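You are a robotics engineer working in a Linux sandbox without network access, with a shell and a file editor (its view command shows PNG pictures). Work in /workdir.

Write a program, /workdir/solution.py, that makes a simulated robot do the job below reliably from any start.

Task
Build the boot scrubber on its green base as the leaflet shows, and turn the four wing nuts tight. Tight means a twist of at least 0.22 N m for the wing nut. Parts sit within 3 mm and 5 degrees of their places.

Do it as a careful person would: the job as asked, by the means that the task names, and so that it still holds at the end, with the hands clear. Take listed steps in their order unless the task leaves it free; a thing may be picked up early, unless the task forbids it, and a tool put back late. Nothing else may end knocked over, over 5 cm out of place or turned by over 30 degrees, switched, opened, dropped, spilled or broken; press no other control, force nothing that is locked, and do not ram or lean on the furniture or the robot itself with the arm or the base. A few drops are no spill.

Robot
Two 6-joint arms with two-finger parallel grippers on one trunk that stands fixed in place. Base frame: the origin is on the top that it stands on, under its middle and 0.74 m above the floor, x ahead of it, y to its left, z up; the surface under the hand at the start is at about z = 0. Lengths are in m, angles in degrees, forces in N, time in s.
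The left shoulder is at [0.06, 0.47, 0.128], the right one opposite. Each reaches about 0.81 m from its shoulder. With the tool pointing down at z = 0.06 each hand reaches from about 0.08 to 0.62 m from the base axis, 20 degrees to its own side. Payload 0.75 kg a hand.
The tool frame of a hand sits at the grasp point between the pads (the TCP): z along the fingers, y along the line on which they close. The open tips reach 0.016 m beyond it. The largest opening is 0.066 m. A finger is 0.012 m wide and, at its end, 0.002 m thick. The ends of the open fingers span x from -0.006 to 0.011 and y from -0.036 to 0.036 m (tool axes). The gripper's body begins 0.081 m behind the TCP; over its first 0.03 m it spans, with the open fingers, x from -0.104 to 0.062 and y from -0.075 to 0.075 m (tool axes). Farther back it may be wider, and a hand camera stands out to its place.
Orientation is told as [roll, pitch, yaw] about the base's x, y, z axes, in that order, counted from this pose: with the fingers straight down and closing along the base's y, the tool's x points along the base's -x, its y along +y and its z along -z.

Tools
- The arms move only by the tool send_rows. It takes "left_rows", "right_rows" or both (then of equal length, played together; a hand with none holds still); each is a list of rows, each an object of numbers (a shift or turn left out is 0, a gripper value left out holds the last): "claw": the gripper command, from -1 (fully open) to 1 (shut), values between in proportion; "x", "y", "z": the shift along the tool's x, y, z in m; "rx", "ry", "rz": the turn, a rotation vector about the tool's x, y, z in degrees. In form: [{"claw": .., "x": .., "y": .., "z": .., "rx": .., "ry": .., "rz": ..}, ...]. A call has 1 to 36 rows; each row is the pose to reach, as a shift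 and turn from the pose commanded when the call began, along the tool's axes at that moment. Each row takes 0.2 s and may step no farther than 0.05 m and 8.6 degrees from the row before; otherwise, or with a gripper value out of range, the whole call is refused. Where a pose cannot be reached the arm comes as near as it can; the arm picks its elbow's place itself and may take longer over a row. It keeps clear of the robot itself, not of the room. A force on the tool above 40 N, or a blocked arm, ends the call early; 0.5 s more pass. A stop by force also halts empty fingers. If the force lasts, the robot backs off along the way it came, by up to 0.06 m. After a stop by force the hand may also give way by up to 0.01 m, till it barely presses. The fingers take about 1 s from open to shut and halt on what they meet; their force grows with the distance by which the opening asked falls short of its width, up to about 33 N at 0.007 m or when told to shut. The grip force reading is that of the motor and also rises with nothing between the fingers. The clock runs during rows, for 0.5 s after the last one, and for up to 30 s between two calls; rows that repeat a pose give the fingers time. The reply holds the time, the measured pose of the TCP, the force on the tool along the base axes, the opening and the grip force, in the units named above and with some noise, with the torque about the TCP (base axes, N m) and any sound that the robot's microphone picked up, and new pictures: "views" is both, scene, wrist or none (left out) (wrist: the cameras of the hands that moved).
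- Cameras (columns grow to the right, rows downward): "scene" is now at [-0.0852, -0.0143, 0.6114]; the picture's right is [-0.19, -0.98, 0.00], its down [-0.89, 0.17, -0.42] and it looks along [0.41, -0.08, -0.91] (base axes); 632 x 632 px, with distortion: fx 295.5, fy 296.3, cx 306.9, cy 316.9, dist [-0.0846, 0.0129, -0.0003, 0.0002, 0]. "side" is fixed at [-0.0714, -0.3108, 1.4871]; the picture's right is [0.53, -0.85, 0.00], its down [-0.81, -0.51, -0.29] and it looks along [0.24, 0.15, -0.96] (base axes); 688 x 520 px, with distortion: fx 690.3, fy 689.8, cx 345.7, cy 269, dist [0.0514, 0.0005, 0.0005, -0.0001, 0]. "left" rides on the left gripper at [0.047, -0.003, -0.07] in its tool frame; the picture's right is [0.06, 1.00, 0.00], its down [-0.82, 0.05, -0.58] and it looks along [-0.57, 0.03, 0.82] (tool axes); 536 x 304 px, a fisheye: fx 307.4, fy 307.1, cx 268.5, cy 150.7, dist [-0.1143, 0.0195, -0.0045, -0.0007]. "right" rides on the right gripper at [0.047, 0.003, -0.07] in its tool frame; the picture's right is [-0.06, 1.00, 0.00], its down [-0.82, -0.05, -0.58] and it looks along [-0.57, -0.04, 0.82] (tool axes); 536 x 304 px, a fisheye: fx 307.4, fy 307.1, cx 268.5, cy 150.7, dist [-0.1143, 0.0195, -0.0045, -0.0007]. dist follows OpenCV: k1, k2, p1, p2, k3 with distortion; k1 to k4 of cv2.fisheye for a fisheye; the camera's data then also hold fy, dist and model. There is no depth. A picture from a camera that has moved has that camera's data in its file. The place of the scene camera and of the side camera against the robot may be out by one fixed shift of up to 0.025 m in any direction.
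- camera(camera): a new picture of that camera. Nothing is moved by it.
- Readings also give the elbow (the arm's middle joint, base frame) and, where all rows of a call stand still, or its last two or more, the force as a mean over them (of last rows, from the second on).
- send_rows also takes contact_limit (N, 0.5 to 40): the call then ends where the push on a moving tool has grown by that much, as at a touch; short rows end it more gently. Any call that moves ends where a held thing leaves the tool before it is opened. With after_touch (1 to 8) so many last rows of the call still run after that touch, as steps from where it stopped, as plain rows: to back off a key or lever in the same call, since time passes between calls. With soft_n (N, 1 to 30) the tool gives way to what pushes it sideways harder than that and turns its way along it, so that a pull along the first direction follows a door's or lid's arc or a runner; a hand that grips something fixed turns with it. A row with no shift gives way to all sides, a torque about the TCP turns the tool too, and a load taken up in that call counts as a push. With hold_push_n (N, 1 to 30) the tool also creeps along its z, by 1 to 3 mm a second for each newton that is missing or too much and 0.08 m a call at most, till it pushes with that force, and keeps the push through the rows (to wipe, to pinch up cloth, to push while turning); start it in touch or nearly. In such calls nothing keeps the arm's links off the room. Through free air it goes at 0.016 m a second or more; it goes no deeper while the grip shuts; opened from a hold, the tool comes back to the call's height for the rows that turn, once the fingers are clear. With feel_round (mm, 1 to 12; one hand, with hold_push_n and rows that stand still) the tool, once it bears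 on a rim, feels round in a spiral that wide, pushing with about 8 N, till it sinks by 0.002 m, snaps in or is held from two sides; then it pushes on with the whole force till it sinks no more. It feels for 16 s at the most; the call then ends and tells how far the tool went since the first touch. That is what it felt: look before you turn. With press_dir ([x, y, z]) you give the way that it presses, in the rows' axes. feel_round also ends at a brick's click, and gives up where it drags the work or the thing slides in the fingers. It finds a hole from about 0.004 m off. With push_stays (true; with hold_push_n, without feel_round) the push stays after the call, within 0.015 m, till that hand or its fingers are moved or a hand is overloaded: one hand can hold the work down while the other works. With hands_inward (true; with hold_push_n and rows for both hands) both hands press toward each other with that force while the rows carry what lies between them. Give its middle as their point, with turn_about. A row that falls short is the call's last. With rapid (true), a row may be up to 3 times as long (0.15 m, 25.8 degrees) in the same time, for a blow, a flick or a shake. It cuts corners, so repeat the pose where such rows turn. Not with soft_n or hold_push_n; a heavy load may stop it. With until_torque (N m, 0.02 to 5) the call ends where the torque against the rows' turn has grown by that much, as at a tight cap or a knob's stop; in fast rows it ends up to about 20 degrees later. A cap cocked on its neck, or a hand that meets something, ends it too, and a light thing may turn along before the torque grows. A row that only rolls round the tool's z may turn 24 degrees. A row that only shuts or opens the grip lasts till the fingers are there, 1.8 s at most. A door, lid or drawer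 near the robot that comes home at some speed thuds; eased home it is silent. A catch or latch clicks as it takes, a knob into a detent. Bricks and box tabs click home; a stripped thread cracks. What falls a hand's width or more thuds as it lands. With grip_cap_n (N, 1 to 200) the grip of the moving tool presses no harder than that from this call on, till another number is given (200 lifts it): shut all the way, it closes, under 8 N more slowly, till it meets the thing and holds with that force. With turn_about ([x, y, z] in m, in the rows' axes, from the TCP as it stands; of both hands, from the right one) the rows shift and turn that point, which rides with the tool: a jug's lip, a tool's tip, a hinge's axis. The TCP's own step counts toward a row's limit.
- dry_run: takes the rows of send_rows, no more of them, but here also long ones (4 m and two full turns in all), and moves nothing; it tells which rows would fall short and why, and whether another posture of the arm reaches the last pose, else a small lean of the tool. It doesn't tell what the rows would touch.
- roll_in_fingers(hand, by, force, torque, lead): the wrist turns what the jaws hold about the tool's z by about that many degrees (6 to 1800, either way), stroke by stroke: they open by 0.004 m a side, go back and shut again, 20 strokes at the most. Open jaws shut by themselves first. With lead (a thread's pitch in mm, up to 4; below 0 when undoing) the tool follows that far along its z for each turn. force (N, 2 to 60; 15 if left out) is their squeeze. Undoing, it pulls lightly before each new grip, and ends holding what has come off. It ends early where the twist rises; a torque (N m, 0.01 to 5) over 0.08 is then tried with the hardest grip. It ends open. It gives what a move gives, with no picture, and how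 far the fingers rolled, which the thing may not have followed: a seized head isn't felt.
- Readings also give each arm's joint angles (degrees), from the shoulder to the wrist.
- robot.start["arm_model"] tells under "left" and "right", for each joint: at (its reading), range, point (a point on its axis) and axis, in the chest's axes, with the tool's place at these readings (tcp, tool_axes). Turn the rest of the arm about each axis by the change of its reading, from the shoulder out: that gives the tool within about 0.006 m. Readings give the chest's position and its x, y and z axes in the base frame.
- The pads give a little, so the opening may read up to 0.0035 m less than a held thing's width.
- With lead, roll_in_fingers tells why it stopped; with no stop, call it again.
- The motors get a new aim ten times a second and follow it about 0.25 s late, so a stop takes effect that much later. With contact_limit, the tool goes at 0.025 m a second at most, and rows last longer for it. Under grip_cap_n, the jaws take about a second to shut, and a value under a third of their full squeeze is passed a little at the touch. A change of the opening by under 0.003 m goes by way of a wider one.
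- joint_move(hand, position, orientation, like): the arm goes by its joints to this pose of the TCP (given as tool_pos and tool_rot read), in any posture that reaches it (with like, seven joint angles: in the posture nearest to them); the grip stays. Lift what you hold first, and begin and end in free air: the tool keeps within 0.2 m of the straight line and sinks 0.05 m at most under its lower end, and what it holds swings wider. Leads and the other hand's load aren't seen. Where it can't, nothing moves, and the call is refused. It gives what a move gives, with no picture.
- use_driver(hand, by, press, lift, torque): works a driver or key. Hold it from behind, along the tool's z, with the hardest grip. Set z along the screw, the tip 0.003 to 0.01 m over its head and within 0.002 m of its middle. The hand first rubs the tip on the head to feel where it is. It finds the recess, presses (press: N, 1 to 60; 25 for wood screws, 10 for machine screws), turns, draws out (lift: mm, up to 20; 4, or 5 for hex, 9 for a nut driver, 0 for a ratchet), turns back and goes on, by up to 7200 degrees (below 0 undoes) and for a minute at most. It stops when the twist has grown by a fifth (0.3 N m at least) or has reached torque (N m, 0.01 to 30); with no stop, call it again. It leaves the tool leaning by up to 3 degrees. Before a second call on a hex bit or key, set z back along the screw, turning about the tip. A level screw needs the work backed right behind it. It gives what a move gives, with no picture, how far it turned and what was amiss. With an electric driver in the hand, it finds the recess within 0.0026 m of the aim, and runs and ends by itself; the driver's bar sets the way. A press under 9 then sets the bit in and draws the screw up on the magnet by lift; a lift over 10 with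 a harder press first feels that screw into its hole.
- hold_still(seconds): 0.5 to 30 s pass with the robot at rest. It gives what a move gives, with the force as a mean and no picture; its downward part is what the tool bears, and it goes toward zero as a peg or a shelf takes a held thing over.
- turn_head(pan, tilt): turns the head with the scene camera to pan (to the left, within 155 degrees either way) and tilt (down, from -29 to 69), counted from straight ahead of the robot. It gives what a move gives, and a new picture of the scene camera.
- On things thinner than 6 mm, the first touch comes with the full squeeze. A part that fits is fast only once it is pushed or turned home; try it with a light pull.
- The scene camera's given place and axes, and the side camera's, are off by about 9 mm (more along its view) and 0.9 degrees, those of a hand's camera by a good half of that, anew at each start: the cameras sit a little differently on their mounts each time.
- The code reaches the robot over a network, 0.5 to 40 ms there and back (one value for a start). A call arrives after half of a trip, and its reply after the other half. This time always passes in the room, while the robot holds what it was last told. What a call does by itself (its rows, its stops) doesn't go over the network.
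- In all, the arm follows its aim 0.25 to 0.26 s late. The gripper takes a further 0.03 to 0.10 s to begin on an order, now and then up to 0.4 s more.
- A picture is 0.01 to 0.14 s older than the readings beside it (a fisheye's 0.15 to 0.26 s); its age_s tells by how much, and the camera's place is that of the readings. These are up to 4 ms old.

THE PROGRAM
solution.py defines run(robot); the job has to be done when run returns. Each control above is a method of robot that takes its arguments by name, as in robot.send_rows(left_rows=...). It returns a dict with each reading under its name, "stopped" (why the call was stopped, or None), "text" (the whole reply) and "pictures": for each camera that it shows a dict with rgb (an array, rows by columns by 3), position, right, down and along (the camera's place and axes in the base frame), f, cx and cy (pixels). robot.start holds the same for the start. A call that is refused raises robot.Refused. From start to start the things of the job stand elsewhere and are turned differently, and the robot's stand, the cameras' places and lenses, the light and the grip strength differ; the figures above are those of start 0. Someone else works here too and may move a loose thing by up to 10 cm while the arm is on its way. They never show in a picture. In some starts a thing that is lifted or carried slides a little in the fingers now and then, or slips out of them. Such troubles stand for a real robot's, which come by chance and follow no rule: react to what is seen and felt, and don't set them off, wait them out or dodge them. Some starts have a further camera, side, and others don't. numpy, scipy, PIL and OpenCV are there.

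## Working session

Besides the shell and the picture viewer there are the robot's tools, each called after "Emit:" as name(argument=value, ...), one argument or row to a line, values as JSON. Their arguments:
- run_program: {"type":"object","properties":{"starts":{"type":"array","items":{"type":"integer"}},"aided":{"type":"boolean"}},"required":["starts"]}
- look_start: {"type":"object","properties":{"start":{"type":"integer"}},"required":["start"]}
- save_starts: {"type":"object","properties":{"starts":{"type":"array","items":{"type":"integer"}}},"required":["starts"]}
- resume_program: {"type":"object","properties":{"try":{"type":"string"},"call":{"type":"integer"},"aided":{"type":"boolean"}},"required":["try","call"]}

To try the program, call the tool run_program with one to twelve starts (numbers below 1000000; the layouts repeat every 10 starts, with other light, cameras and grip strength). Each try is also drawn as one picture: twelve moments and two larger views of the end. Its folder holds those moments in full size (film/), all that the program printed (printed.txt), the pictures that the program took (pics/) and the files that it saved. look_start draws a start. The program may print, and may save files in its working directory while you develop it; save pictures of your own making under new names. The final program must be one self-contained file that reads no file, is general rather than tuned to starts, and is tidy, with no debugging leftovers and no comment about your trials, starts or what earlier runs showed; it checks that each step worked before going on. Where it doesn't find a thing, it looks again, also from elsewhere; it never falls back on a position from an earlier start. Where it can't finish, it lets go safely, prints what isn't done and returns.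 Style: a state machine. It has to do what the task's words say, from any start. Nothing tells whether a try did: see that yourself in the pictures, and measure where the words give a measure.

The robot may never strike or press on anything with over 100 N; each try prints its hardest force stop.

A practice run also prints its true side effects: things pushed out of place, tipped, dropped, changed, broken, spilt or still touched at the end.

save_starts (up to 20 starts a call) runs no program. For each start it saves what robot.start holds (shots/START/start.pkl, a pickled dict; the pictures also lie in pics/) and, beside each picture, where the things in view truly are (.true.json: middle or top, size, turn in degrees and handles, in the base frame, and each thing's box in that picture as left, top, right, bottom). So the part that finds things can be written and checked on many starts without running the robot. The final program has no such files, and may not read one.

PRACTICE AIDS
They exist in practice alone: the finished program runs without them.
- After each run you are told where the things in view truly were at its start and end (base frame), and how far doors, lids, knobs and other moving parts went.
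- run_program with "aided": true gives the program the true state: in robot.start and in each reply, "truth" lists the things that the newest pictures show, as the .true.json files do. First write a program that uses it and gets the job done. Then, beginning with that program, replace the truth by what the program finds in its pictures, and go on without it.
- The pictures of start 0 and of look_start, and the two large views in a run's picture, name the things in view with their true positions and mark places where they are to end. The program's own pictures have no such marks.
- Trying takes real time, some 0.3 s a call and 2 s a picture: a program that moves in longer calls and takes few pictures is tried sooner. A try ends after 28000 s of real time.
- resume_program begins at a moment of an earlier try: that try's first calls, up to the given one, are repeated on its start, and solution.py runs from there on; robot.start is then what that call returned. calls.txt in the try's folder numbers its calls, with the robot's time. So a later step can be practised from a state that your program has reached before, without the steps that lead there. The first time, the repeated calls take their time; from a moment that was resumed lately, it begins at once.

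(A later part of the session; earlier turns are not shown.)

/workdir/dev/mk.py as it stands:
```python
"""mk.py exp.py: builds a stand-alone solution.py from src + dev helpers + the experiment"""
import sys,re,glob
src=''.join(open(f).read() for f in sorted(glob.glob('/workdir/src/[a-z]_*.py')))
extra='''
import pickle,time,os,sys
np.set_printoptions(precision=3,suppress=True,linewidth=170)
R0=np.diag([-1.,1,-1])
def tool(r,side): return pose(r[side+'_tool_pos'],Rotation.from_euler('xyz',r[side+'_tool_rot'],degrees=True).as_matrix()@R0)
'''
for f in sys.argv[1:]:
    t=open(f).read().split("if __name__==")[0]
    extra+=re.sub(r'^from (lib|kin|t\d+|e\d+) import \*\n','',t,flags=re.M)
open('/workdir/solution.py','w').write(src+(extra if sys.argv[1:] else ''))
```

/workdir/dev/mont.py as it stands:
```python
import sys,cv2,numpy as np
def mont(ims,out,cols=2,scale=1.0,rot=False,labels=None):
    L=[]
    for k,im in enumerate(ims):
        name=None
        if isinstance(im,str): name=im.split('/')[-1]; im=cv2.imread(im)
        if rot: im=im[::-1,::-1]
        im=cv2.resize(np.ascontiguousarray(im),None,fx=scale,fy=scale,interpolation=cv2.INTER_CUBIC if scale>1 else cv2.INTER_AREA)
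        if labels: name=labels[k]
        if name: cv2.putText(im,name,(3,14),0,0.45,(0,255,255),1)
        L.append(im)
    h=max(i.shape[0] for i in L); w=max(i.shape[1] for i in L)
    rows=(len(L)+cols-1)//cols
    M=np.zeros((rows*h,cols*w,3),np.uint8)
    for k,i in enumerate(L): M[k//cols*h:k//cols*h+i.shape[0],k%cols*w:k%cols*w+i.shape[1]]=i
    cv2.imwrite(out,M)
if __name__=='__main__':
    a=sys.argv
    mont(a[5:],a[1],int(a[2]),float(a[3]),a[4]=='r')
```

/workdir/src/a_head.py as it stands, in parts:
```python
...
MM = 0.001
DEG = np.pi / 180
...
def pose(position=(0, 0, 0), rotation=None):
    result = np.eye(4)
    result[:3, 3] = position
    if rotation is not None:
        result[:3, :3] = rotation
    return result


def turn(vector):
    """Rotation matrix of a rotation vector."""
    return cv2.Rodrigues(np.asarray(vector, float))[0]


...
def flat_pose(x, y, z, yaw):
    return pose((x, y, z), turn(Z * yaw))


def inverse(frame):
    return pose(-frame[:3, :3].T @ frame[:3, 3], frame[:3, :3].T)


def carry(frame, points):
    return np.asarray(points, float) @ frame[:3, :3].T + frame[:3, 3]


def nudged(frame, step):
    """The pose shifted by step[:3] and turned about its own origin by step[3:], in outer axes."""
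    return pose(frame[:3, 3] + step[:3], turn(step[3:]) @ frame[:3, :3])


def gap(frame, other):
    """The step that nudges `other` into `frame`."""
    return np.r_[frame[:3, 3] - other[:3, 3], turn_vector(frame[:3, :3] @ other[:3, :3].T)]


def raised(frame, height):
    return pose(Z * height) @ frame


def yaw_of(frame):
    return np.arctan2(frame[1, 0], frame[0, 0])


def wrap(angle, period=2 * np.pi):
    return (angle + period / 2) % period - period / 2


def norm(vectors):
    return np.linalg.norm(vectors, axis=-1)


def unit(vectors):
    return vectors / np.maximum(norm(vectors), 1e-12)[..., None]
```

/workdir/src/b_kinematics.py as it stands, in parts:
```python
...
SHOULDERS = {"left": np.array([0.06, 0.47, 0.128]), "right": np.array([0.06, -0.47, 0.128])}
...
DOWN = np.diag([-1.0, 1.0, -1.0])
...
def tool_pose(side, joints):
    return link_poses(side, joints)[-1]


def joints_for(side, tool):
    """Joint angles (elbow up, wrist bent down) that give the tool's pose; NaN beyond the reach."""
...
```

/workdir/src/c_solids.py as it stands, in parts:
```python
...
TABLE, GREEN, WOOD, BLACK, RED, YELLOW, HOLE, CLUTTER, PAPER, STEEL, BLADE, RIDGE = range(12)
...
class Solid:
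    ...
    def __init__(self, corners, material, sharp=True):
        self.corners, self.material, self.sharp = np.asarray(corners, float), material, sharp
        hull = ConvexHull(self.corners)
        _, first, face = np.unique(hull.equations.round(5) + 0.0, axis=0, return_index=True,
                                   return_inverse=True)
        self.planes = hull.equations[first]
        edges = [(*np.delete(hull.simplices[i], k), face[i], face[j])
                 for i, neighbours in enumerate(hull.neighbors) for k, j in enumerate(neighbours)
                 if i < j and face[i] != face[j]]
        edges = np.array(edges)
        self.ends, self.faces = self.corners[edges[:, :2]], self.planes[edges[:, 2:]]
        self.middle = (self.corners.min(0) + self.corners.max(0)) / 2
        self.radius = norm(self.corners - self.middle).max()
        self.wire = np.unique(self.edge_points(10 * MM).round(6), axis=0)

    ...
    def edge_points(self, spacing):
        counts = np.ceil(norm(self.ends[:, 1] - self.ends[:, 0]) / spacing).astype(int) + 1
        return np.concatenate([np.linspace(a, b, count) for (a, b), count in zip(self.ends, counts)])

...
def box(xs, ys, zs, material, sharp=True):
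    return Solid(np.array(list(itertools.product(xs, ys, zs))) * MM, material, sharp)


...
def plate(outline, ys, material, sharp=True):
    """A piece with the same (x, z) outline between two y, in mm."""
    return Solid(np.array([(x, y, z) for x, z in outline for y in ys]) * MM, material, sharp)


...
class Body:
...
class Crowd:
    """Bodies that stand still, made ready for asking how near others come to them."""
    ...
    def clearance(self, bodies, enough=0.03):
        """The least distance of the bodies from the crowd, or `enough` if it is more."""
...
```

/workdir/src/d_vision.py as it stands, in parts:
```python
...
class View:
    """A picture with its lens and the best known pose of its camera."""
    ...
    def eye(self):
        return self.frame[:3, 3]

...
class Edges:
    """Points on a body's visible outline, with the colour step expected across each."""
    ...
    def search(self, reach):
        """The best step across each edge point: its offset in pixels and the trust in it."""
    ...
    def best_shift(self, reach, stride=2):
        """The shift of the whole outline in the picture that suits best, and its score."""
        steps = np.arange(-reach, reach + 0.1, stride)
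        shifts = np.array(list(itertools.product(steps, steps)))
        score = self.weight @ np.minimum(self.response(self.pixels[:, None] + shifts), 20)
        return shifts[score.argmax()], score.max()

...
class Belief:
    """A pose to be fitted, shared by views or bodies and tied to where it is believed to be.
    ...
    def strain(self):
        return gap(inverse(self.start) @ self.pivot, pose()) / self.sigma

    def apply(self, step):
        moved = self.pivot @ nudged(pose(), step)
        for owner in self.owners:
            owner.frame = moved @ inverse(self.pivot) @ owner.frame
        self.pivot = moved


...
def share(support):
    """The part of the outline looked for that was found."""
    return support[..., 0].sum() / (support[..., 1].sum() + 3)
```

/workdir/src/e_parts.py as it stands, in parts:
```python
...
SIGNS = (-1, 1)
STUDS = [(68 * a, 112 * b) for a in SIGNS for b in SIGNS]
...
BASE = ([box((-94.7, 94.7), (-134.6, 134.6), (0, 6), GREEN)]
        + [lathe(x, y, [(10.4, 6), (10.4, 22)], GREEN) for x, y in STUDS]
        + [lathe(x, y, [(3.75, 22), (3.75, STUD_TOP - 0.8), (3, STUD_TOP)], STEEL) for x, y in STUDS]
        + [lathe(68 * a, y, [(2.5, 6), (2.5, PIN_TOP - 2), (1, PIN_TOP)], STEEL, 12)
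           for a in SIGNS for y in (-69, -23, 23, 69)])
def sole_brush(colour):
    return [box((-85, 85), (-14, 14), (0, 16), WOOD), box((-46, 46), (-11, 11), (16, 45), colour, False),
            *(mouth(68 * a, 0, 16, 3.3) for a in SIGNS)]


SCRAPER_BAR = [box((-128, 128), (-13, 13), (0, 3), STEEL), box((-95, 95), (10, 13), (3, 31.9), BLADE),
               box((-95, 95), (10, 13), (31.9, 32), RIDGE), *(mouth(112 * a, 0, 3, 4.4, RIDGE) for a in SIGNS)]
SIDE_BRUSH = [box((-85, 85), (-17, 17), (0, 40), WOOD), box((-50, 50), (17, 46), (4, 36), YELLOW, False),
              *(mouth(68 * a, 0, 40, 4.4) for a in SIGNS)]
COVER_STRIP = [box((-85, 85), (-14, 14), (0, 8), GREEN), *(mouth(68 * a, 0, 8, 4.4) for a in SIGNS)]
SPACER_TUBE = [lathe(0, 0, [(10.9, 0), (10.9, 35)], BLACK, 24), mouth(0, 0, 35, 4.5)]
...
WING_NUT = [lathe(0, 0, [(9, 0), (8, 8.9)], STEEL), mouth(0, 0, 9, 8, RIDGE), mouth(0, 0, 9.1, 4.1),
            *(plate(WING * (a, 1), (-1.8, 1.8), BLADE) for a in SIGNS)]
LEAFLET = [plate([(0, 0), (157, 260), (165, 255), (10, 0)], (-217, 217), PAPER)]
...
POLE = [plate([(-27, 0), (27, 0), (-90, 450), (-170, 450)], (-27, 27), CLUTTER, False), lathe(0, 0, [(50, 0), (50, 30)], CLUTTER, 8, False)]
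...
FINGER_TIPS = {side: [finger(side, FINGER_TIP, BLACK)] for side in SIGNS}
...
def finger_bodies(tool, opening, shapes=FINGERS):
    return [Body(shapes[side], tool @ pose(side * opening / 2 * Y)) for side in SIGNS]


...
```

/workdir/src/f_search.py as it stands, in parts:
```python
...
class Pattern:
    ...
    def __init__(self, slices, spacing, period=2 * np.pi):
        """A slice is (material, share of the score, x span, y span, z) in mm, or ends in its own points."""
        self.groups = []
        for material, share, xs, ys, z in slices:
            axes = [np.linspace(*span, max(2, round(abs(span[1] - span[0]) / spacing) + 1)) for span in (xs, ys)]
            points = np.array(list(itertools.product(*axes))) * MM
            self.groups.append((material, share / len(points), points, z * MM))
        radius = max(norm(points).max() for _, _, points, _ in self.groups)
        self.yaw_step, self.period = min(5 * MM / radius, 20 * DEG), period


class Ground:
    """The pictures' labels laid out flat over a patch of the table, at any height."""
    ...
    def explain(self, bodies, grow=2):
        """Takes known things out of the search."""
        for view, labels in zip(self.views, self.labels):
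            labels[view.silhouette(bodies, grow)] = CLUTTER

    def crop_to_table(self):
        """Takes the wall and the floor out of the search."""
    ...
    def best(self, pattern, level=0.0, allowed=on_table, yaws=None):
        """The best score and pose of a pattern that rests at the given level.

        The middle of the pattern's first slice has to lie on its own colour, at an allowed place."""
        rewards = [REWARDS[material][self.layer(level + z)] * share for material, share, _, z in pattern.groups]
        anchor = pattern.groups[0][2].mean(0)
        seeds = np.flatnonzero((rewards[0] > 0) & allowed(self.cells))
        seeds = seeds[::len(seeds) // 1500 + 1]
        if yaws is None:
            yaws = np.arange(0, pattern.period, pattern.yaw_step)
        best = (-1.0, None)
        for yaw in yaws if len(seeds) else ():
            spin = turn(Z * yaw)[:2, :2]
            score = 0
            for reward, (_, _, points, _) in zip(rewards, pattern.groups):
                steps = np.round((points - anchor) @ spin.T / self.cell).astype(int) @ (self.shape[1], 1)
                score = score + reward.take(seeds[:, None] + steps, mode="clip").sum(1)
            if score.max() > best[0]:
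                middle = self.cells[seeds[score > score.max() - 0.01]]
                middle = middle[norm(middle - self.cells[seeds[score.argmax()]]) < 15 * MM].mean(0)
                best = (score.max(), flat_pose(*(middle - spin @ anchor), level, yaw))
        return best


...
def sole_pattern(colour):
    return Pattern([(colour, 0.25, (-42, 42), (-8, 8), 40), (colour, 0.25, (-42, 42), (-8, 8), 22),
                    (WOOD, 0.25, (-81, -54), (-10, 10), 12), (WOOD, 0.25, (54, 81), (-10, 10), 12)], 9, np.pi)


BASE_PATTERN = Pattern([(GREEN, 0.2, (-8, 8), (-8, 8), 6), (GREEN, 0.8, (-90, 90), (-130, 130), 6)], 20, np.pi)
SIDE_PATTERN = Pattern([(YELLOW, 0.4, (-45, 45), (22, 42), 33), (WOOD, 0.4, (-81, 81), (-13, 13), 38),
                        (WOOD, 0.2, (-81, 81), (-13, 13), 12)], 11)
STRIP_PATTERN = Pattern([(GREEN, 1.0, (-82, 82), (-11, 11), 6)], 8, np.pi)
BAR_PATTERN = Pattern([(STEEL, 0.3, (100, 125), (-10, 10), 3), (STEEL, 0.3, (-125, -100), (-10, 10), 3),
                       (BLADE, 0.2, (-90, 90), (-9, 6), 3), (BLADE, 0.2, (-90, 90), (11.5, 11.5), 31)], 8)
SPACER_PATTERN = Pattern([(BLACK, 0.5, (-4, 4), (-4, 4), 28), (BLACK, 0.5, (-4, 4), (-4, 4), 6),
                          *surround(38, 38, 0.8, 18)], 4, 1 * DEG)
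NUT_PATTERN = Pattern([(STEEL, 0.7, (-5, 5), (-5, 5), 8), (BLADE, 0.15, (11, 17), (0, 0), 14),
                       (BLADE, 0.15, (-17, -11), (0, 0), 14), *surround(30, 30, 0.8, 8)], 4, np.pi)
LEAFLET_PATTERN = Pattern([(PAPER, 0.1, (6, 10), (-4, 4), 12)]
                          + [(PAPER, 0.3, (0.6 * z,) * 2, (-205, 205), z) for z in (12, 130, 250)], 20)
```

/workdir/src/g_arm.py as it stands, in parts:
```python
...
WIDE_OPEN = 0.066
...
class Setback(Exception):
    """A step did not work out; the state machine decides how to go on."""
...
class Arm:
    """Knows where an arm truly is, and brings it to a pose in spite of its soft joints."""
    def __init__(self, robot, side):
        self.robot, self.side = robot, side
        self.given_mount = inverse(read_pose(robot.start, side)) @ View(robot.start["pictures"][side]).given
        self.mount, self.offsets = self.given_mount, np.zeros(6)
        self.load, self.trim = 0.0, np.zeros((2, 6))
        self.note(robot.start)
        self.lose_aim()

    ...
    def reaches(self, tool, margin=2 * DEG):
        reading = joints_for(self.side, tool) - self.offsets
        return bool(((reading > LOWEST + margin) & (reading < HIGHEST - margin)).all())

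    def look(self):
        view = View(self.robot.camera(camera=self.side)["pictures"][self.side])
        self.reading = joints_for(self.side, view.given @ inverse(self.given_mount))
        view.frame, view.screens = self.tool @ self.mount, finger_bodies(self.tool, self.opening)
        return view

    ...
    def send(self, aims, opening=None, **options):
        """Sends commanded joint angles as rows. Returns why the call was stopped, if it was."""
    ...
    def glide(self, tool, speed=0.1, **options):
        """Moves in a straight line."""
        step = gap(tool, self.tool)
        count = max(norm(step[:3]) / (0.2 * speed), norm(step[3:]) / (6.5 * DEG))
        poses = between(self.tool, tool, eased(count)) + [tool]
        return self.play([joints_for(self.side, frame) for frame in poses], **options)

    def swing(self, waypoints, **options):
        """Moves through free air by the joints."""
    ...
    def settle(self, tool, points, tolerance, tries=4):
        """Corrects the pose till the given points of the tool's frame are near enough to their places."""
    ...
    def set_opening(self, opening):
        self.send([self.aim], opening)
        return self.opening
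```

View /workdir/v/m.png

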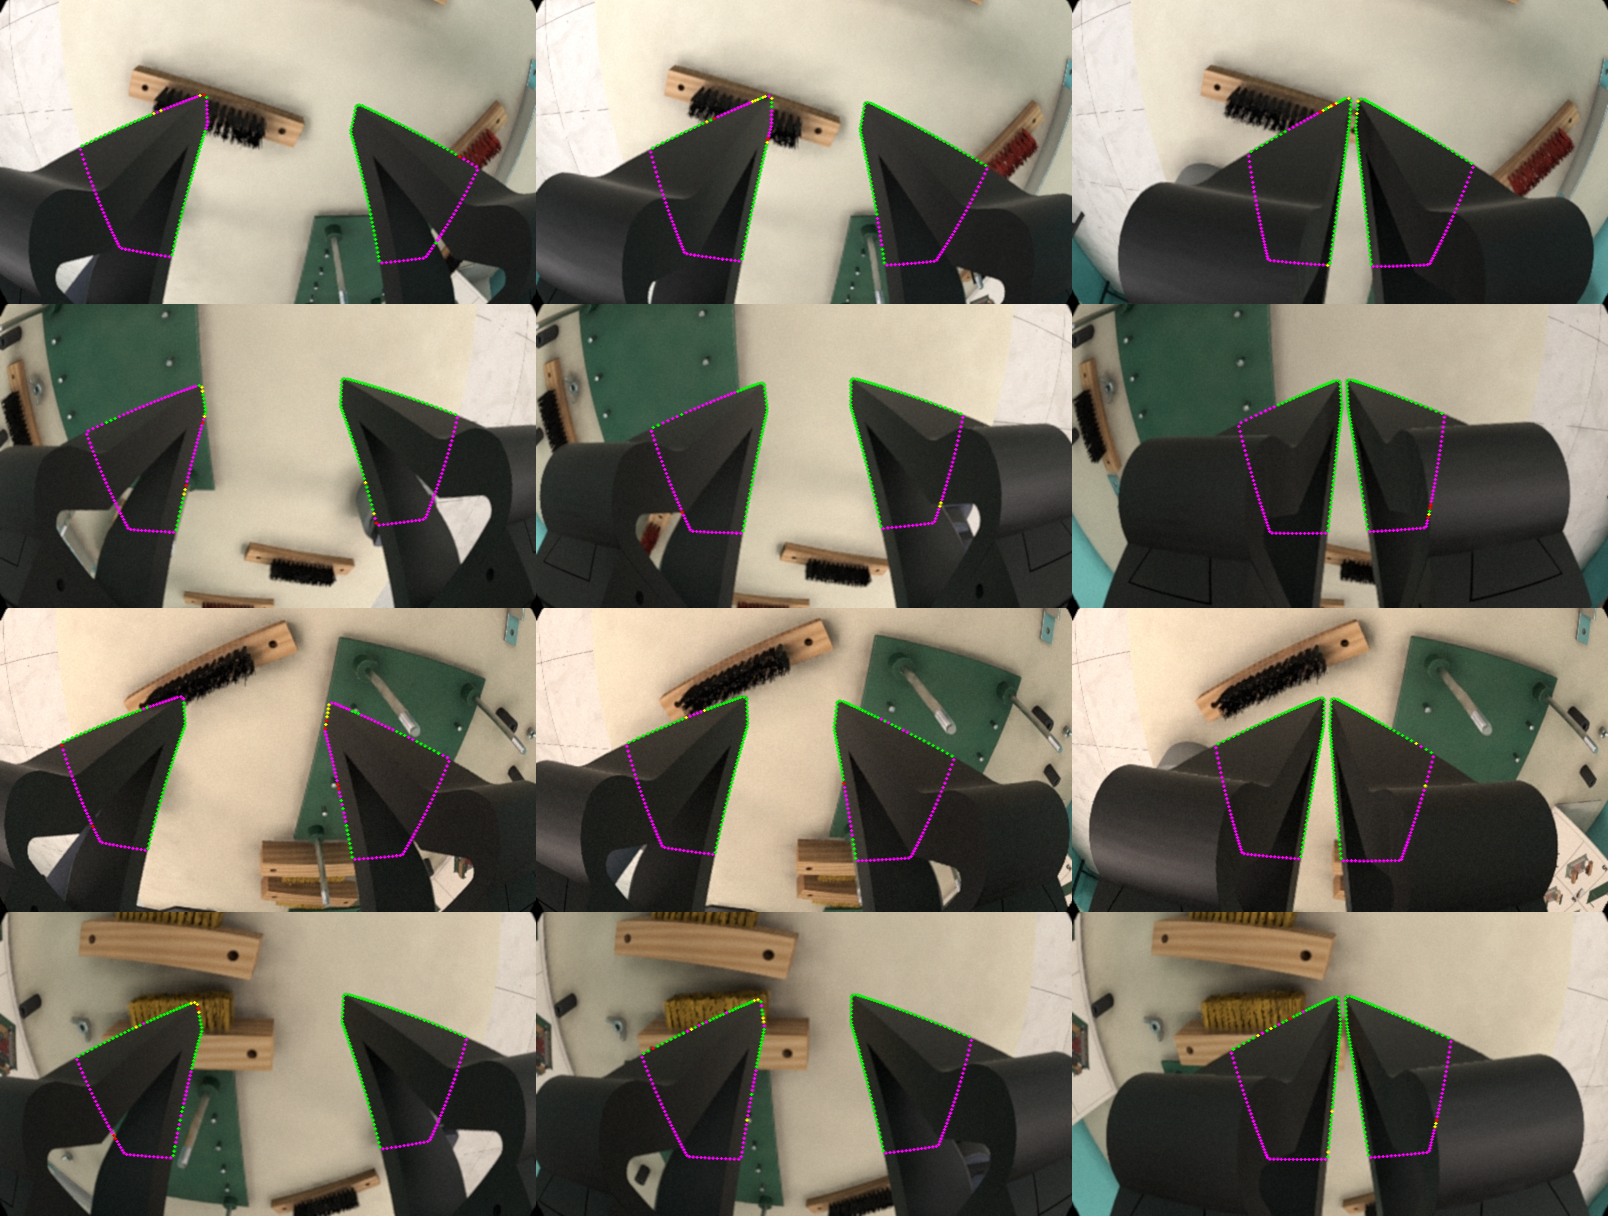

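```bash
cd /workdir; cat > src/h_kinds.py <<'E'
# ---------------------------------------------------------------- the kinds of part and their places

PAD = np.array([3.6, 0, 16]) * MM


class Grip:
    """A way to hold a part: the middle of the fingertips goes to `point` (mm, in the part's frame)."""

    def __init__(self, point, width, slack, yaw, tilt, cost=0.0):
        rotation = turn(Z * yaw) @ turn(Y * tilt) @ DOWN
        tip = np.array(point) * MM + Z * 5 * MM * abs(np.sin(tilt))
        self.tool = pose(tip - rotation @ PAD, rotation)
        self.width, self.opening = width * MM, (width + 2 * slack) * MM
        self.tilt, self.cost = abs(tilt), cost + abs(tilt) / (10 * DEG)


def grips(points, width, slack, yaws=(0, 180), tilts=(0, 8, -8, 16, -16, 26, -26, 36, -36, 45, -45)):
    return [Grip(point, width, slack, yaw * DEG, tilt * DEG, 0.5 * rank)
            for rank, point in enumerate(points) for yaw in yaws for tilt in tilts]


class Kind:
    def __init__(self, name, solids, pattern, least_score, mass, holes, turns, holds, seats, level=0):
        """`turns` are the yaws that leave the part looking the same; seats are (x, y, z, yaw) on the base."""
        self.name, self.solids, self.pattern, self.least_score = name, solids, pattern, least_score
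        self.mass, self.level = mass, level * MM
        self.holes = np.outer(holes, X) * MM
        self.turns = [flat_pose(0, 0, 0, yaw * DEG) for yaw in turns]
        self.grips = sorted(holds, key=lambda grip: grip.cost)
        self.seats = [flat_pose(x * MM, y * MM, z * MM, yaw * DEG) for x, y, z, yaw in seats]


def sole_kind(name, colour, y):
    return Kind(name + " sole brush", sole_brush(colour), sole_pattern(colour), 0.4, 0.07, (-68, 68), (0, 180),
                grips([(0, 0, 6)], 28, 7), [(0, a * y, 6, 0) for a in SIGNS])


ROUND = range(0, 360, 30)
BLACK_SOLE, RED_SOLE = sole_kind("black", BLACK, 69), sole_kind("red", RED, 23)
BAR = Kind("scraper bar", SCRAPER_BAR, BAR_PATTERN, 0.35, 0.2, (-112, 112), (0,),
           grips([(0, 11.5, 14)], 3, 9), [(68 * a, 0, 22, -90 * a) for a in SIGNS])
SPACER = Kind("spacer tube", SPACER_TUBE, SPACER_PATTERN, 0.3, 0.02, (0,), ROUND,
              grips([(0, 0, 16)], 21.8, 8, ROUND), [(x, y, 25, 0) for x, y in STUDS])
SIDE = Kind("side brush", SIDE_BRUSH, SIDE_PATTERN, 0.45, 0.16, (-68, 68), (0,),
            grips([(64 * a, 0, 18) for a in SIGNS], 34, 7), [(0, 112 * a, 60, 90 + 90 * a) for a in SIGNS])
STRIP = Kind("cover strip", COVER_STRIP, STRIP_PATTERN, 0.55, 0.04, (-68, 68), (0, 180),
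             grips([(0, 0, 0.5)], 28, 6), [(0, 112 * a, 100, 0) for a in SIGNS], level=14)
NUT = Kind("wing nut", WING_NUT, NUT_PATTERN, 0.45, 0.02, (0,), ROUND,
           grips([(0, 0, 1.5)], 17.5, 7), [(x, y, 108, 0) for x, y in STUDS])
STEPS = ((RED_SOLE, BLACK_SOLE), (BAR,), (SPACER,), (SIDE,), (STRIP,), (NUT,))
SEARCH_ORDER = (SIDE, RED_SOLE, BLACK_SOLE, STRIP, BAR, SPACER, NUT)


class Part(Body):
    def __init__(self, kind, frame):
        super().__init__(kind.solids, frame)
        self.kind, self.seat = kind, None


E
cat > src/i_bench.py <<'E'
# ---------------------------------------------------------------- what is known of the bench

ROOM = [Body([box((-100, 900), (-900, 900), (-20, 0), TABLE, False),
              box((765, 800), (-900, 900), (0, 700), CLUTTER, False)], pose()), Body(POLE, pose())]


class Bench:
    def __init__(self):
        self.base, self.leaflet, self.parts = None, [], []
        self.head_shift, self.head_turn = np.zeros(3), np.eye(3)
        self.ground = None

    def bodies(self, without=None):
        return [self.base] * (self.base is not None) + self.leaflet + [p for p in self.parts if p is not without]

    def seated(self):
        return [part for part in self.parts if part.seat is not None]

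    def loose(self, kind):
        return [part for part in self.parts if part.kind is kind and part.seat is None]

    def free_seats(self, kind):
        taken = [part.seat for part in self.parts if part.kind is kind]
        return [seat for seat in range(len(kind.seats)) if seat not in taken]

    def seat_frame(self, kind, seat):
        return self.base.frame @ kind.seats[seat]

    def find_base(self, view):
        """Finds the base in a picture whose camera is not yet known well. True if it is there."""
        score, frame = Ground([view]).best(BASE_PATTERN)
        if score < 0.5:
            return False
        base = Body(BASE, flat_pose(*frame[:3, 3], wrap(yaw_of(frame), np.pi)))
        support = fit([(view, base, [base])], [Belief([base], 0.02, np.array([2, 2, 5]) * DEG)], (8, 5, 3, 2))
        if share(support) < 0.4:
            return False
        self.base = Body(BASE, flat_pose(*base.frame[:2, 3], 0, yaw_of(base.frame)))
        view.frame = self.base.frame @ inverse(base.frame) @ view.frame
        return True

    def learn_head(self, view):
        self.head_shift, self.head_turn = view.eye - view.given[:3, 3], view.given[:3, :3].T @ view.frame[:3, :3]

    def place_head(self, view):
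        view.frame = pose(view.given[:3, 3] + self.head_shift, view.given[:3, :3] @ self.head_turn)
        built = [self.base] + self.seated()
        fit([(view, self.base, built)], [Belief([view], 4 * MM, 0.4 * DEG)], (4, 3, 2))

    def find_leaflet(self, views):
        score, frame = Ground(views).best(LEAFLET_PATTERN, yaws=np.arange(-44, 45, 2) * DEG)
        if score > 0.5:
            self.leaflet = [Body(LEAFLET, frame)]
            fit([(view, *self.leaflet, self.leaflet) for view in views],
                [Belief(self.leaflet, (0.015, 0.015, 1e-4), np.array([0.1, 1, 4]) * DEG)], (8, 5, 3))

    def take_stock(self, views, whole_table=True):
        """Finds the loose parts. Wide pictures replace what was known, near ones add to it."""
        if whole_table:
            self.parts = self.seated()
        ground = Ground(views)
        ground.explain(self.leaflet + ROOM[1:], 4)
        if whole_table:
            ground.crop_to_table()
        ground.explain(self.bodies())
        for kind in SEARCH_ORDER:
            while len(self.loose(kind)) < len(self.free_seats(kind)):
                score, frame = max((ground.best(kind.pattern, level) for level in {0, kind.level}),
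                                   key=lambda match: match[0])
                if score < kind.least_score:
                    break
                self.parts.append(Part(kind, frame))
                ground.explain(self.parts[-1:])
        if whole_table:
            self.ground = ground

    def pinpoint(self, view, part, radius):
        """Measures a loose part in a hand's picture. False if it is not within the radius of its place."""
        kind, centre = part.kind, part.frame[:3, 3]
        ground = Ground([view], centre, radius + 0.17, 2 * MM)
        ground.explain([body for body in self.bodies(part) if getattr(body, "kind", kind) is kind], 0)
        reach = radius + norm(kind.pattern.anchor)
        score, frame = ground.best(kind.pattern, centre[2], lambda cells: norm(cells - centre[:2]) < reach)
        if score < kind.least_score or norm(frame[:3, 3] - centre) > radius:
            return False
        trials = []
        for yaw in (0, np.pi) if kind is BAR else (0,):
            trial = Part(kind, frame @ flat_pose(0, 0, 0, yaw))
            belief = Belief([trial], np.array([4, 4, 1.5]) * MM, np.array([0.4, 0.4, 8]) * DEG)
            support = fit([(view, trial, self.bodies(part) + [trial])], [belief], (8, 5, 3, 2))
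            trials.append((share(support), trial))
        support, trial = max(trials, key=lambda pair: pair[0])
        if support < 0.3:
            return False
        part.frame = trial.frame
        return True


E
cat > src/j_cell.py <<'E'
# ---------------------------------------------------------------- both arms and the head at the bench

SURVEY_PANS, SURVEY_TILT = (38, 0, -38), 55


def pointing(position, heading, tilt=0.0):
    """A tool pose whose camera looks toward the heading, with the fingers leaning that way by the tilt."""
    return pose(position, turn(Z * heading) @ turn(-Y * tilt) @ DOWN)


def whitener(covariance, shift, tilt):
    """Weights for a measured pose, with the least doubt that its covariance does not show."""
    return np.linalg.inv(np.linalg.cholesky(covariance + np.diag(np.repeat([shift, tilt], 3) ** 2)))


class Cell:
    def __init__(self, robot):
        self.robot, self.bench = robot, Bench()
        self.arms = [Arm(robot, side) for side in SHOULDERS]
        self.held = {}

    def other(self, arm):
        return self.arms[arm is self.arms[0]]

    def moving_bodies(self, arm, joints, opening=None):
        bodies = arm.bodies(joints, opening)[2:]
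        if arm in self.held:
            part, in_hand = self.held[arm]
            bodies.append(Body(part.solids, tool_pose(arm.side, joints) @ in_hand))
        return bodies

    def obstacles(self, arm, without=None):
        without = self.held[arm][0] if arm in self.held else without
        return self.bench.bodies(without) + ROOM + arm.bodies()[:1]

    def route(self, arm, goal, opening=None):
        """Waypoints to the goal's joints that keep clear of everything, or None."""
        fixed, other = Crowd(self.obstacles(arm)), Crowd(self.other(arm).bodies())

        def room(joints):
            bodies = self.moving_bodies(arm, joints, opening)
            return min(fixed.clearance(bodies, 0.012), other.clearance(bodies, 0.03) - 0.018)

        def clear(start, end):
            fractions = np.linspace(0, 1, int(abs(end - start)[:3].max() / (3 * DEG)
                                              + abs(end - start)[3:].max() / (20 * DEG)) + 3)[1:-1]
            return all(room(start + (end - start) * fraction) >= least for fraction in fractions)

        def lifted(joints, height, reach):
            tool = tool_pose(arm.side, joints)
            outward = (tool[:3, 3] - SHOULDERS[arm.side]) * (1, 1, 0)
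            spot = SHOULDERS[arm.side] * (1, 1, 0) + unit(outward) * min(norm(outward), reach)
            return joints_for(arm.side, pose(spot + Z * max(height, tool[2, 3]), tool[:3, :3]))

        least = min(0.011, room(arm.joints) - MM, max(room(goal) - MM, 2 * MM))
        detours = [[]] + [[lifted(end, height, reach) for end in (arm.joints, goal)]
                          for height, reach in ((0.22, 0.5), (0.27, 0.4), (0.27, 0.28))]
        for detour in detours:
            points = [arm.joints, *detour, goal]
            if not np.isnan(points).any() and room(goal) >= least and all(map(clear, points, points[1:])):
                return points[1:]
        return None

    def travel(self, arm, tool, opening=None):
        goal = joints_for(arm.side, tool)
        if not arm.reaches(tool, 0):
            raise Setback("a pose is out of reach")
        route = self.route(arm, goal, opening)
        if route is None and not self.is_parked(self.other(arm)):
            self.park(self.other(arm))
            route = self.route(arm, goal, opening)
        if route is None:
            raise Setback("no clear way for the %s arm" % arm.side)
        if arm.swing(route, opening=opening):
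            raise Setback("the %s arm was stopped on its way" % arm.side)

    def rest_pose(self, arm, variant=0):
        outward = np.sign(SHOULDERS[arm.side][1])
        heading, reach = ((95, 0.25), (15, 0.22))[variant]
        spot = SHOULDERS[arm.side] * (1, 1, 0) + turn(Z * outward * heading * DEG) @ X * reach
        return pointing(spot + Z * (0.2, 0.27)[variant], outward * heading * DEG)

    def is_parked(self, arm, variant=0):
        return norm(arm.tool[:3, 3] - self.rest_pose(arm, variant)[:3, 3]) < 0.04

    def park(self, arm, variant=0):
        if not self.is_parked(arm, variant):
            route = self.route(arm, joints_for(arm.side, self.rest_pose(arm, variant)))
            if route is None or arm.swing(route):
                raise Setback("the %s arm cannot get out of the way" % arm.side)

    def head_view(self, pan, tilt=SURVEY_TILT):
        view = View(self.robot.turn_head(pan=pan, tilt=tilt)["pictures"]["scene"])
        view.screens = [body for arm in self.arms for body in arm.bodies()]
        return view

    def survey(self, variant=0):
        """Looks over the whole table with the head."""
        for arm in self.arms:
            self.park(arm, variant)
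        views = [self.head_view(pan) for pan in SURVEY_PANS]
        for view in views:
            self.bench.place_head(view)
        if not self.bench.leaflet:
            self.bench.find_leaflet(views)
        self.bench.take_stock(views)

    def viewpoints(self, arm, target, distances, elevations, headings, sight=27 * DEG):
        """Reachable tool poses whose camera sees the target; headings count from the arm's own."""
        outward = target - SHOULDERS[arm.side]
        for distance, elevation, heading in itertools.product(distances, elevations, headings):
            tool = pointing((0, 0, 0), np.arctan2(outward[1], outward[0]) + heading * DEG,
                            (90 - elevation) * DEG - sight)
            tool[:3, 3] = target - carry(tool, arm.mount[:3, 3] + distance * (turn(-Y * sight) @ Z))
            if arm.reaches(tool, 7 * DEG):
                yield tool

    def sight_fingers(self, arm):
        """Finds where the hand's camera sits by looking at its own fingertips. True if they were seen."""
        sightings = []
        for opening in (0.008, 0.036, WIDE_OPEN):
            arm.send([arm.aim] * 3, opening)
            view = arm.look()
            view.frame, view.screens = arm.given_mount, []
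            tips = finger_bodies(pose(), arm.opening, FINGER_TIPS)
            sightings += [(view, tip, tips) for tip in tips]
        shift = np.median([Edges(*sighting).best_shift(36)[0] for sighting in sightings], 0)
        belief = Belief([view for view, _, _ in sightings[::2]], np.array([4, 4, 8]) * MM, 0.45 * DEG)
        belief.apply(np.r_[-shift / view.focal * 0.085, np.zeros(4)])
        if share(fit(sightings, [belief], (20, 12, 7, 4, 3, 2, 2))) < 0.35:
            return False
        arm.mount = view.frame
        arm.finger_sighting = view.frame, whitener(belief.covariance, 0.15 * MM, 0.05 * DEG)
        return True

    def sight_base(self, arm):
        """Measures the hand's camera against the base, for the adjustment."""
        base, view = self.bench.base, arm.look()
        if len(arm.base_sightings) < 2:
            yaws = yaw_of(base.frame) + np.arange(-16, 17, 1) * DEG
            score, frame = Ground([view], base.frame[:3, 3], 0.35).best(BASE_PATTERN, yaws=yaws)
            if score < 0.3:
                return False
            view.frame = base.frame @ inverse(frame) @ view.frame
            view.screens = finger_bodies(view.frame @ inverse(arm.mount), arm.opening)
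        belief = Belief([view] + view.screens, 0.03, 5 * DEG)
        support = fit([(view, base, self.bench.bodies())], [belief], (14, 10, 6, 4, 3, 2))
        if share(support) < 0.45:
            return False
        arm.base_sightings.append((arm.reading, inverse(base.frame) @ view.frame,
                                   whitener(belief.covariance, 0.3 * MM, 0.05 * DEG)))
        return True

    def adjust(self):
        """Finds the joints' offsets, the cameras' mounts and the base's place that suit all sightings."""
        base = self.bench.base
        guess = np.r_[base.frame[:2, 3], 0, yaw_of(base.frame)]

        def misfit(values):
            terms = [(values[:4] - guess) / (0.03, 0.03, 0.7 * MM, 3 * DEG)]
            for arm, (offsets, shift) in zip(self.arms, values[4:].reshape(2, 2, 6)):
                mount, weights = arm.finger_sighting
                terms += [offsets / (np.repeat([1.5, 4.5], 3) * DEG), weights @ shift]
                for reading, seen, weights in arm.base_sightings:
                    camera = tool_pose(arm.side, reading + offsets) @ mount @ nudged(pose(), shift)
                    terms.append(weights @ gap(inverse(flat_pose(*values[:4]) @ seen) @ camera, pose()))
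            return np.concatenate(terms)

        start = np.r_[guess, np.concatenate([np.r_[arm.offsets, np.zeros(6)] for arm in self.arms])]
        best = least_squares(misfit, start, x_scale=MM, max_nfev=6)
        best = least_squares(misfit, best.x, x_scale=MM, max_nfev=6, loss="soft_l1", f_scale=2)
        moved = flat_pose(*best.x[:4]) @ inverse(base.frame)
        for body in self.bench.bodies():
            body.frame = moved @ body.frame
        for arm, (offsets, shift) in zip(self.arms, best.x[4:].reshape(2, 2, 6)):
            arm.offsets, arm.mount = offsets, arm.finger_sighting[0] @ nudged(pose(), shift)
        return np.sqrt(np.mean(best.fun ** 2))

    def calibrate(self, arm, wanted=5):
        """Looks at the base from postures that differ as much as they can."""
        target = self.bench.base.frame[:3, 3] + Z * 0.04
        crowd = Crowd(self.obstacles(arm))
        tools = [tool for tool in self.viewpoints(arm, target, (0.29, 0.35), (48, 62, 76), range(-120, 121, 20))
                 if crowd.clearance(self.moving_bodies(arm, joints_for(arm.side, tool)), 0.05) >= 0.05]
        postures = np.array([joints_for(arm.side, tool) for tool in tools]) * (2, 2, 2, 1, 1, 0.6)
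        novelty = -norm(postures - postures.mean(0))
        for attempt in range(min(len(tools), wanted + 4)):
            choice = novelty.argmax()
            distance = norm(postures - postures[choice])
            novelty = np.minimum(novelty, distance) if attempt else distance
            try:
                self.travel(arm, tools[choice])
            except Setback:
                continue
            if self.sight_base(arm) and len(arm.base_sightings) <= 2:
                self.adjust()
            if len(arm.base_sightings) >= wanted:
                break
        self.park(arm)
        return len(arm.base_sightings) >= 3


E
python3 - <<'E'
s=open('src/g_arm.py').read()
s=s.replace("        self.load, self.trim","        self.finger_sighting, self.base_sightings = None, []\n        self.load, self.trim")
open('src/g_arm.py','w').write(s)
s=open('src/f_search.py').read()
s=s.replace("        radius = max(","        self.anchor = self.groups[0][2].mean(0)\n        radius = max(").replace("        anchor = pattern.groups[0][2].mean(0)\n","        anchor = pattern.anchor\n").replace(" in mm, or ends in its own points.",", in mm.")
open('src/f_search.py','w').write(s)
s=open('src/c_solids.py').read()
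s=s.replace("self.wire = np.unique(self.edge_points(10 * MM).round(6), axis=0)","self.wire = np.unique(self.edge_points(max(10 * MM, self.radius / 20)).round(6), axis=0)")
open('src/c_solids.py','w').write(s)
E
cat > dev/dbg.py <<'E'
from lib import *
SC=np.array([1e3,1e3,1e3,1/DEG,1/DEG,1/DEG])
_log=[None]; CALLS=[0]; NOW=[0.0]; TRUTH={}; _n=[0]
def log(*a):
    if _log[0] is None: _log[0]=open('log.txt','a')
    print('[%d %.0f c%.0f]'%(CALLS[0],NOW[0],time.process_time()),*[np.round(x,2) if isinstance(x,(np.ndarray,float)) else x for x in a],file=_log[0],flush=True)
class Spy:
    def __init__(s,robot): s._r=robot; s.start=robot.start; s.Refused=robot.Refused; s.last=robot.start
    def __getattr__(s,name):
        f=getattr(s._r,name)
        def g(**k):
            r=f(**k); CALLS[0]+=1; NOW[0]=r.get('time_s',NOW[0]); s.last=r
            if r.get('truth'): TRUTH['now']=r['truth']
            t=r.get('text','')
            if r.get('stopped') or 'sound' in t or 'out of reach' in t or 'heard' in t: log('!!',name,r.get('stopped'),{a:b for a,b in r.items() if not a.startswith(('left_','right_','chest','pictures','truth','text','head','time_s','stopped'))})
            return r
        return g
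def overlay(view,bodies,scene,scale=1.0):
    im=cv2.resize(np.ascontiguousarray(view.rgb[...,::-1]),None,fx=scale,fy=scale,interpolation=cv2.INTER_CUBIC)
    for b in bodies:
        e=Edges(view,b,scene)
        if not len(e.points): continue
        off,tr=e.search(2)
        for p,o,t in zip(e.pixels,off,tr):
            c=(0,255,0) if t>0.25 and abs(o)<0.5 else (0,255,255) if t>0.25 and abs(o)<1 else (0,0,255) if t>0.25 else (255,0,255)
            q=(p+0.5)*scale-0.5; cv2.circle(im,(int(q[0]*8),int(q[1]*8)),6,c,-1,cv2.LINE_AA,3)
    return im
def snap(tag,ims):
    h=max(i.shape[0] for i in ims); name='d%03d_%d_%s.jpg'%(CALLS[0],_n[0],tag); _n[0]=(_n[0]+1)%10
    cv2.imwrite(name,np.hstack([np.pad(i,((0,h-i.shape[0]),(0,0),(0,0))) for i in ims]),[1,90]); return name
_fit=fit
def fit(sightings,beliefs,reaches=(6,3,2)):
    s=_fit(sightings,beliefs,reaches); tag=sys._getframe(1).f_code.co_name
    if tag not in ('place_head','find_leaflet','sight_fingers'):
        V=list(dict.fromkeys(v for v,_,_ in sightings))
        name=snap(tag,[overlay(v,[b for w,b,_ in sightings if w is v],[c for w,_,c in sightings if w is v][0],1.5) for v in V])
    else: name=tag
    if tag!='place_head': log('   fit',name,' '.join('%.0f/%.0f'%tuple(x) for x in s),*['| '+' '.join('%.1f'%x for x in b.strain()*b.sigma*SC) for b in beliefs])
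    return s
def truth_of(part):
    name=part.kind.name.split()[-2:]; c=carry(part.frame,(lambda p:(p.min(0)+p.max(0))/2)(np.concatenate([s.corners for s in part.solids])))
    T=[t for t in TRUTH.get('now',[]) if name[0] in t['name']]
    if not T: return 'no truth'
    t=min(T,key=lambda t:norm(np.array(t['centre'])-c))
    return 'truth-est %s yaw %.1f'%(((np.array(t['centre'])-c)*1e3).round(1),wrap(t['yaw']*DEG-yaw_of(part.frame),np.pi/2)/DEG)
def setup(robot):
    cell=Cell(robot); bench=cell.bench
    for arm in cell.arms: cell.park(arm)
    for arm in cell.arms: log('fingers',cell.sight_fingers(arm))
    views=[cell.head_view(p) for p in (0,-38)]; log('base',bench.find_base(views[0]),bench.base.frame[:3,3]*1e3)
    seen=inverse(bench.base.frame)@views[0].frame; bench.learn_head(views[0]); bench.place_head(views[1]); bench.find_leaflet(views)
    for arm in cell.arms: log('cal',cell.calibrate(arm))
    log('rms',cell.adjust(),bench.base.frame[:3,3]*1e3,yaw_of(bench.base.frame)/DEG)
    for arm in cell.arms:
        log(arm.side,arm.offsets/DEG,gap(inverse(arm.finger_sighting[0])@arm.mount,pose())*SC)
        for q,s,w in arm.base_sightings: log('   ',q/DEG,gap(tool_pose(arm.side,q+arm.offsets),bench.base.frame@s@inverse(arm.mount))*SC)
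    views[0].frame=bench.base.frame@seen; bench.learn_head(views[0]); bench.leaflet=[]
    cell.survey(); log([(p.kind.name[:7],*(p.frame[:2,3]*1e3).round().astype(int).tolist()) for p in bench.parts])
    return cell
E
cat > dev/e7.py <<'E'
from dbg import *
def run(robot):
    robot=Spy(robot); t=time.time(); cell=setup(robot); bench=cell.bench
    for kind in (RED_SOLE,BAR,SPACER,SIDE,STRIP,NUT):
        best=None
        for part in bench.loose(kind):
            for arm in cell.arms:
                for g in kind.grips:
                    if arm.reaches(part.frame@g.tool) and arm.reaches(raised(part.frame@g.tool,0.15)) and (best is None or g.cost<best[0].cost) and Crowd(cell.obstacles(arm,part)).clearance(cell.moving_bodies(arm,joints_for(arm.side,part.frame@g.tool),g.opening)[3:4],0.01)>=0.01: best=(g,part,arm)
        if best is None: log('none',kind.name); continue
        g,part,arm=best; T=part.frame@g.tool
        cell.travel(arm,raised(T@pose((0.02,0,0)),0.12),WIDE_OPEN)
        v=arm.look(); log(kind.name,arm.side,g.tilt/DEG,bench.pinpoint(v,part,0.03),truth_of(part))
        T=part.frame@g.tool; arm.glide(raised(T,0.05),opening=g.opening)
        log(' settle',arm.settle(raised(T,0.05),PAD[None],0.7*MM)*1e3)
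        arm.glide(T,0.04); log(' down',gap(arm.tool,T)*SC,arm.reply[arm.side+'_wrist_force']); v=arm.look(); ims=[overlay(v,[part],bench.bodies())]
        o=arm.set_opening(0); log(' shut',o*1e3,arm.reply[arm.side+'_gripper_force'],gap(arm.tool,T)*SC)
        hand=inverse(arm.tool)@part.frame; v=arm.look(); ims.append(overlay(v,[part],bench.bodies())); log('  ',truth_of(part))
        arm.glide(raised(T,0.1)); part.frame=arm.tool@hand; v=arm.look(); ims.append(overlay(v,[part],bench.bodies())); log(' up',arm.opening*1e3,gap(arm.tool,raised(T,0.1))*SC,arm.reply[arm.side+'_wrist_force'],truth_of(part))
        snap('grasp',ims)
        arm.glide(raised(T,0.001),0.06); part.frame=arm.tool@hand; arm.set_opening(g.opening); arm.glide(raised(T,0.15))
    log('real',time.time()-t)
E
cd dev; python3 - <<'E'
import re
s=open('mk.py').read()
s=s.replace("(lib|kin|","(lib|dbg|kin|"); open('mk.py','w').write(s)
E
python3 mk.py dbg.py e7.py; python3 -c "import sys; sys.path.insert(0,'..'); import solution"
```

```text
(no output)
```

Emit:
run_program(
  starts=[4],
  aided=true,
)

```text
start 4: the program crashed; ended at 33 s after 19 calls; force stops 0; side effects: none; picture: runs/011_start4/film.png
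truly, at the start (base frame, m): black sole brush middle [0.104, 0.138, 0.023], turned 119.0 degrees; red sole brush middle [0.225, 0.322, 0.023], turned -89.0 degrees; red sole brush middle [0.272, 0.457, 0.023], turned 84.0 degrees; black sole brush middle [0.279, 0.392, 0.023], turned -92.0 degrees; scraper bar middle [0.434, 0.372, 0.016], turned -85.0 degrees; yellow side brush middle [0.265, -0.132, 0.02], turned -90.0 degrees; cover strip middle [0.335, -0.323, 0.018], turned -91.0 degrees; scraper bar middle [0.619, 0.281, 0.016], turned 135.0 degrees; yellow side brush middle [0.271, -0.233, 0.02], turned -103.0 degrees; cover strip middle [0.334, -0.381, 0.018], turned -91.0 degrees; spacer tube middle [0.471, 0.144, 0.018], turned 128.0 degrees; spacer tube middle [0.578, 0.055, 0.018], turned 95.0 degrees; spacer tube middle [0.494, -0.173, 0.018], turned 62.0 degrees; spacer tube middle [0.48, -0.354, 0.018], turned -64.0 degrees; wing nut middle [0.576, 0.134, 0.01], turned 7.0 degrees; wing nut middle [0.465, -0.007, 0.01], turned 90.0 degrees
truly, at the end (base frame, m): black sole brush middle [0.104, 0.138, 0.023], turned 119.0 degrees; red sole brush middle [0.225, 0.322, 0.023], turned -89.0 degrees; red sole brush middle [0.272, 0.457, 0.023], turned 84.0 degrees; black sole brush middle [0.279, 0.392, 0.023], turned -92.0 degrees; scraper bar middle [0.434, 0.372, 0.016], turned -85.0 degrees; yellow side brush middle [0.265, -0.132, 0.02], turned -90.0 degrees; cover strip middle [0.335, -0.323, 0.018], turned -91.0 degrees; scraper bar middle [0.619, 0.281, 0.016], turned 135.0 degrees; yellow side brush middle [0.271, -0.233, 0.02], turned -103.0 degrees; cover strip middle [0.334, -0.381, 0.018], turned -91.0 degrees; spacer tube middle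 [0.471, 0.144, 0.018], turned 128.0 degrees; spacer tube middle [0.578, 0.055, 0.018], turned 95.0 degrees; spacer tube middle [0.494, -0.173, 0.018], turned 62.0 degrees; spacer tube middle [0.48, -0.354, 0.018], turned -64.0 degrees; wing nut middle [0.576, 0.134, 0.01], turned 7.0 degrees; wing nut middle [0.465, -0.007, 0.01], turned 90.0 degrees
Traceback (most recent call last):
  File "solution.py", line 1253, in run
    robot=Spy(robot); t=time.time(); cell=setup(robot); bench=cell.bench
                                          ~~~~~^^^^^^^
  File "solution.py", line 1244, in setup
    for arm in cell.arms: log('cal',cell.calibrate(arm))
                                    ~~~~~~~~~~~~~~^^^^^
  File "solution.py", line 1171, in calibrate
    postures = np.array([joints_for(arm.side, tool) for tool in tools]) * (2, 2, 2, 1, 1, 0.6)
               ~~~~~~~~~~~~~~~~~~~~~~~~~~~~~~~~~~~~~~~~~~~~~~~~~~~~~~~~~^~~~~~~~~~~~~~~~~~~~~~
ValueError: operands could not be broadcast together with shapes (0,) (6,)
```

```bash
cd /workdir; cat runs/011_start4/log.txt; sed -i 's/bodies = arm.bodies(joints, opening)\[2:\]/bodies = arm.bodies(joints, opening)[3:]/' src/j_cell.py; sed -i 's/g.opening)\[3:4\]/g.opening)[2:3]/' dev/e7.py; cd dev; python3 mk.py dbg.py e7.py
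```

```text
[11 25 c1]    fit sight_fingers 43/112 75/114 72/113 74/112 66/109 72/105 | -1.4 -3.7 0.2 0.5 0.4 0.4
[11 25 c1] fingers True
[17 30 c1]    fit sight_fingers 70/107 62/108 70/109 65/108 70/105 68/103 | -5.4 1.3 -3.0 -0.4 0.0 -0.1
[17 30 c1] fingers True
[19 33 c1]    fit d019_0_find_base.jpg 171/201 | -0.4 1.6 4.4 0.1 0.8 -0.2
[19 33 c1] base True [310.57  29.64   0.  ]
[19 33 c1]    fit find_leaflet 97/165 89/169 | 5.0 -4.3 0.0 0.0 0.5 1.3
```

Emit:
run_program(
  starts=[4],
  aided=true,
)

```text
start 4: the program ran to its end; ended at 273 s after 130 calls; force stops 0; side effects: none; picture: runs/012_start4/film.png
truly, at the start (base frame, m): black sole brush middle [0.104, 0.138, 0.023], turned 119.0 degrees; red sole brush middle [0.225, 0.322, 0.023], turned -89.0 degrees; red sole brush middle [0.272, 0.457, 0.023], turned 84.0 degrees; black sole brush middle [0.279, 0.392, 0.023], turned -92.0 degrees; scraper bar middle [0.434, 0.372, 0.016], turned -85.0 degrees; yellow side brush middle [0.265, -0.132, 0.02], turned -90.0 degrees; cover strip middle [0.335, -0.323, 0.018], turned -91.0 degrees; scraper bar middle [0.619, 0.281, 0.016], turned 135.0 degrees; yellow side brush middle [0.271, -0.233, 0.02], turned -103.0 degrees; cover strip middle [0.334, -0.381, 0.018], turned -91.0 degrees; spacer tube middle [0.471, 0.144, 0.018], turned 128.0 degrees; spacer tube middle [0.578, 0.055, 0.018], turned 95.0 degrees; spacer tube middle [0.494, -0.173, 0.018], turned 62.0 degrees; spacer tube middle [0.48, -0.354, 0.018], turned -64.0 degrees; wing nut middle [0.576, 0.134, 0.01], turned 7.0 degrees; wing nut middle [0.465, -0.007, 0.01], turned 90.0 degrees
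truly, at the end (base frame, m): black sole brush middle [0.104, 0.138, 0.023], turned 119.0 degrees; red sole brush middle [0.225, 0.322, 0.023], turned -89.0 degrees; red sole brush middle [0.273, 0.456, 0.023], turned 84.0 degrees; black sole brush middle [0.279, 0.392, 0.023], turned -92.0 degrees; scraper bar middle [0.433, 0.374, 0.016], turned -85.0 degrees; yellow side brush middle [0.265, -0.132, 0.02], turned -90.0 degrees; cover strip middle [0.335, -0.323, 0.018], turned -91.0 degrees; scraper bar middle [0.613, 0.269, 0.016], turned 140.0 degrees; yellow side brush middle [0.271, -0.233, 0.02], turned -104.0 degrees; cover strip middle [0.334, -0.383, 0.018], turned -91.0 degrees; spacer tube middle [0.471, 0.144, 0.018], turned 128.0 degrees; spacer tube middle [0.578, 0.055, 0.018], turned 95.0 degrees; spacer tube middle [0.494, -0.173, 0.018], turned 62.0 degrees; spacer tube middle [0.48, -0.354, 0.018], turned -66.0 degrees; wing nut middle [0.576, 0.134, 0.01], turned 7.0 degrees; wing nut middle [0.465, -0.007, 0.01], turned 90.0 degrees
```

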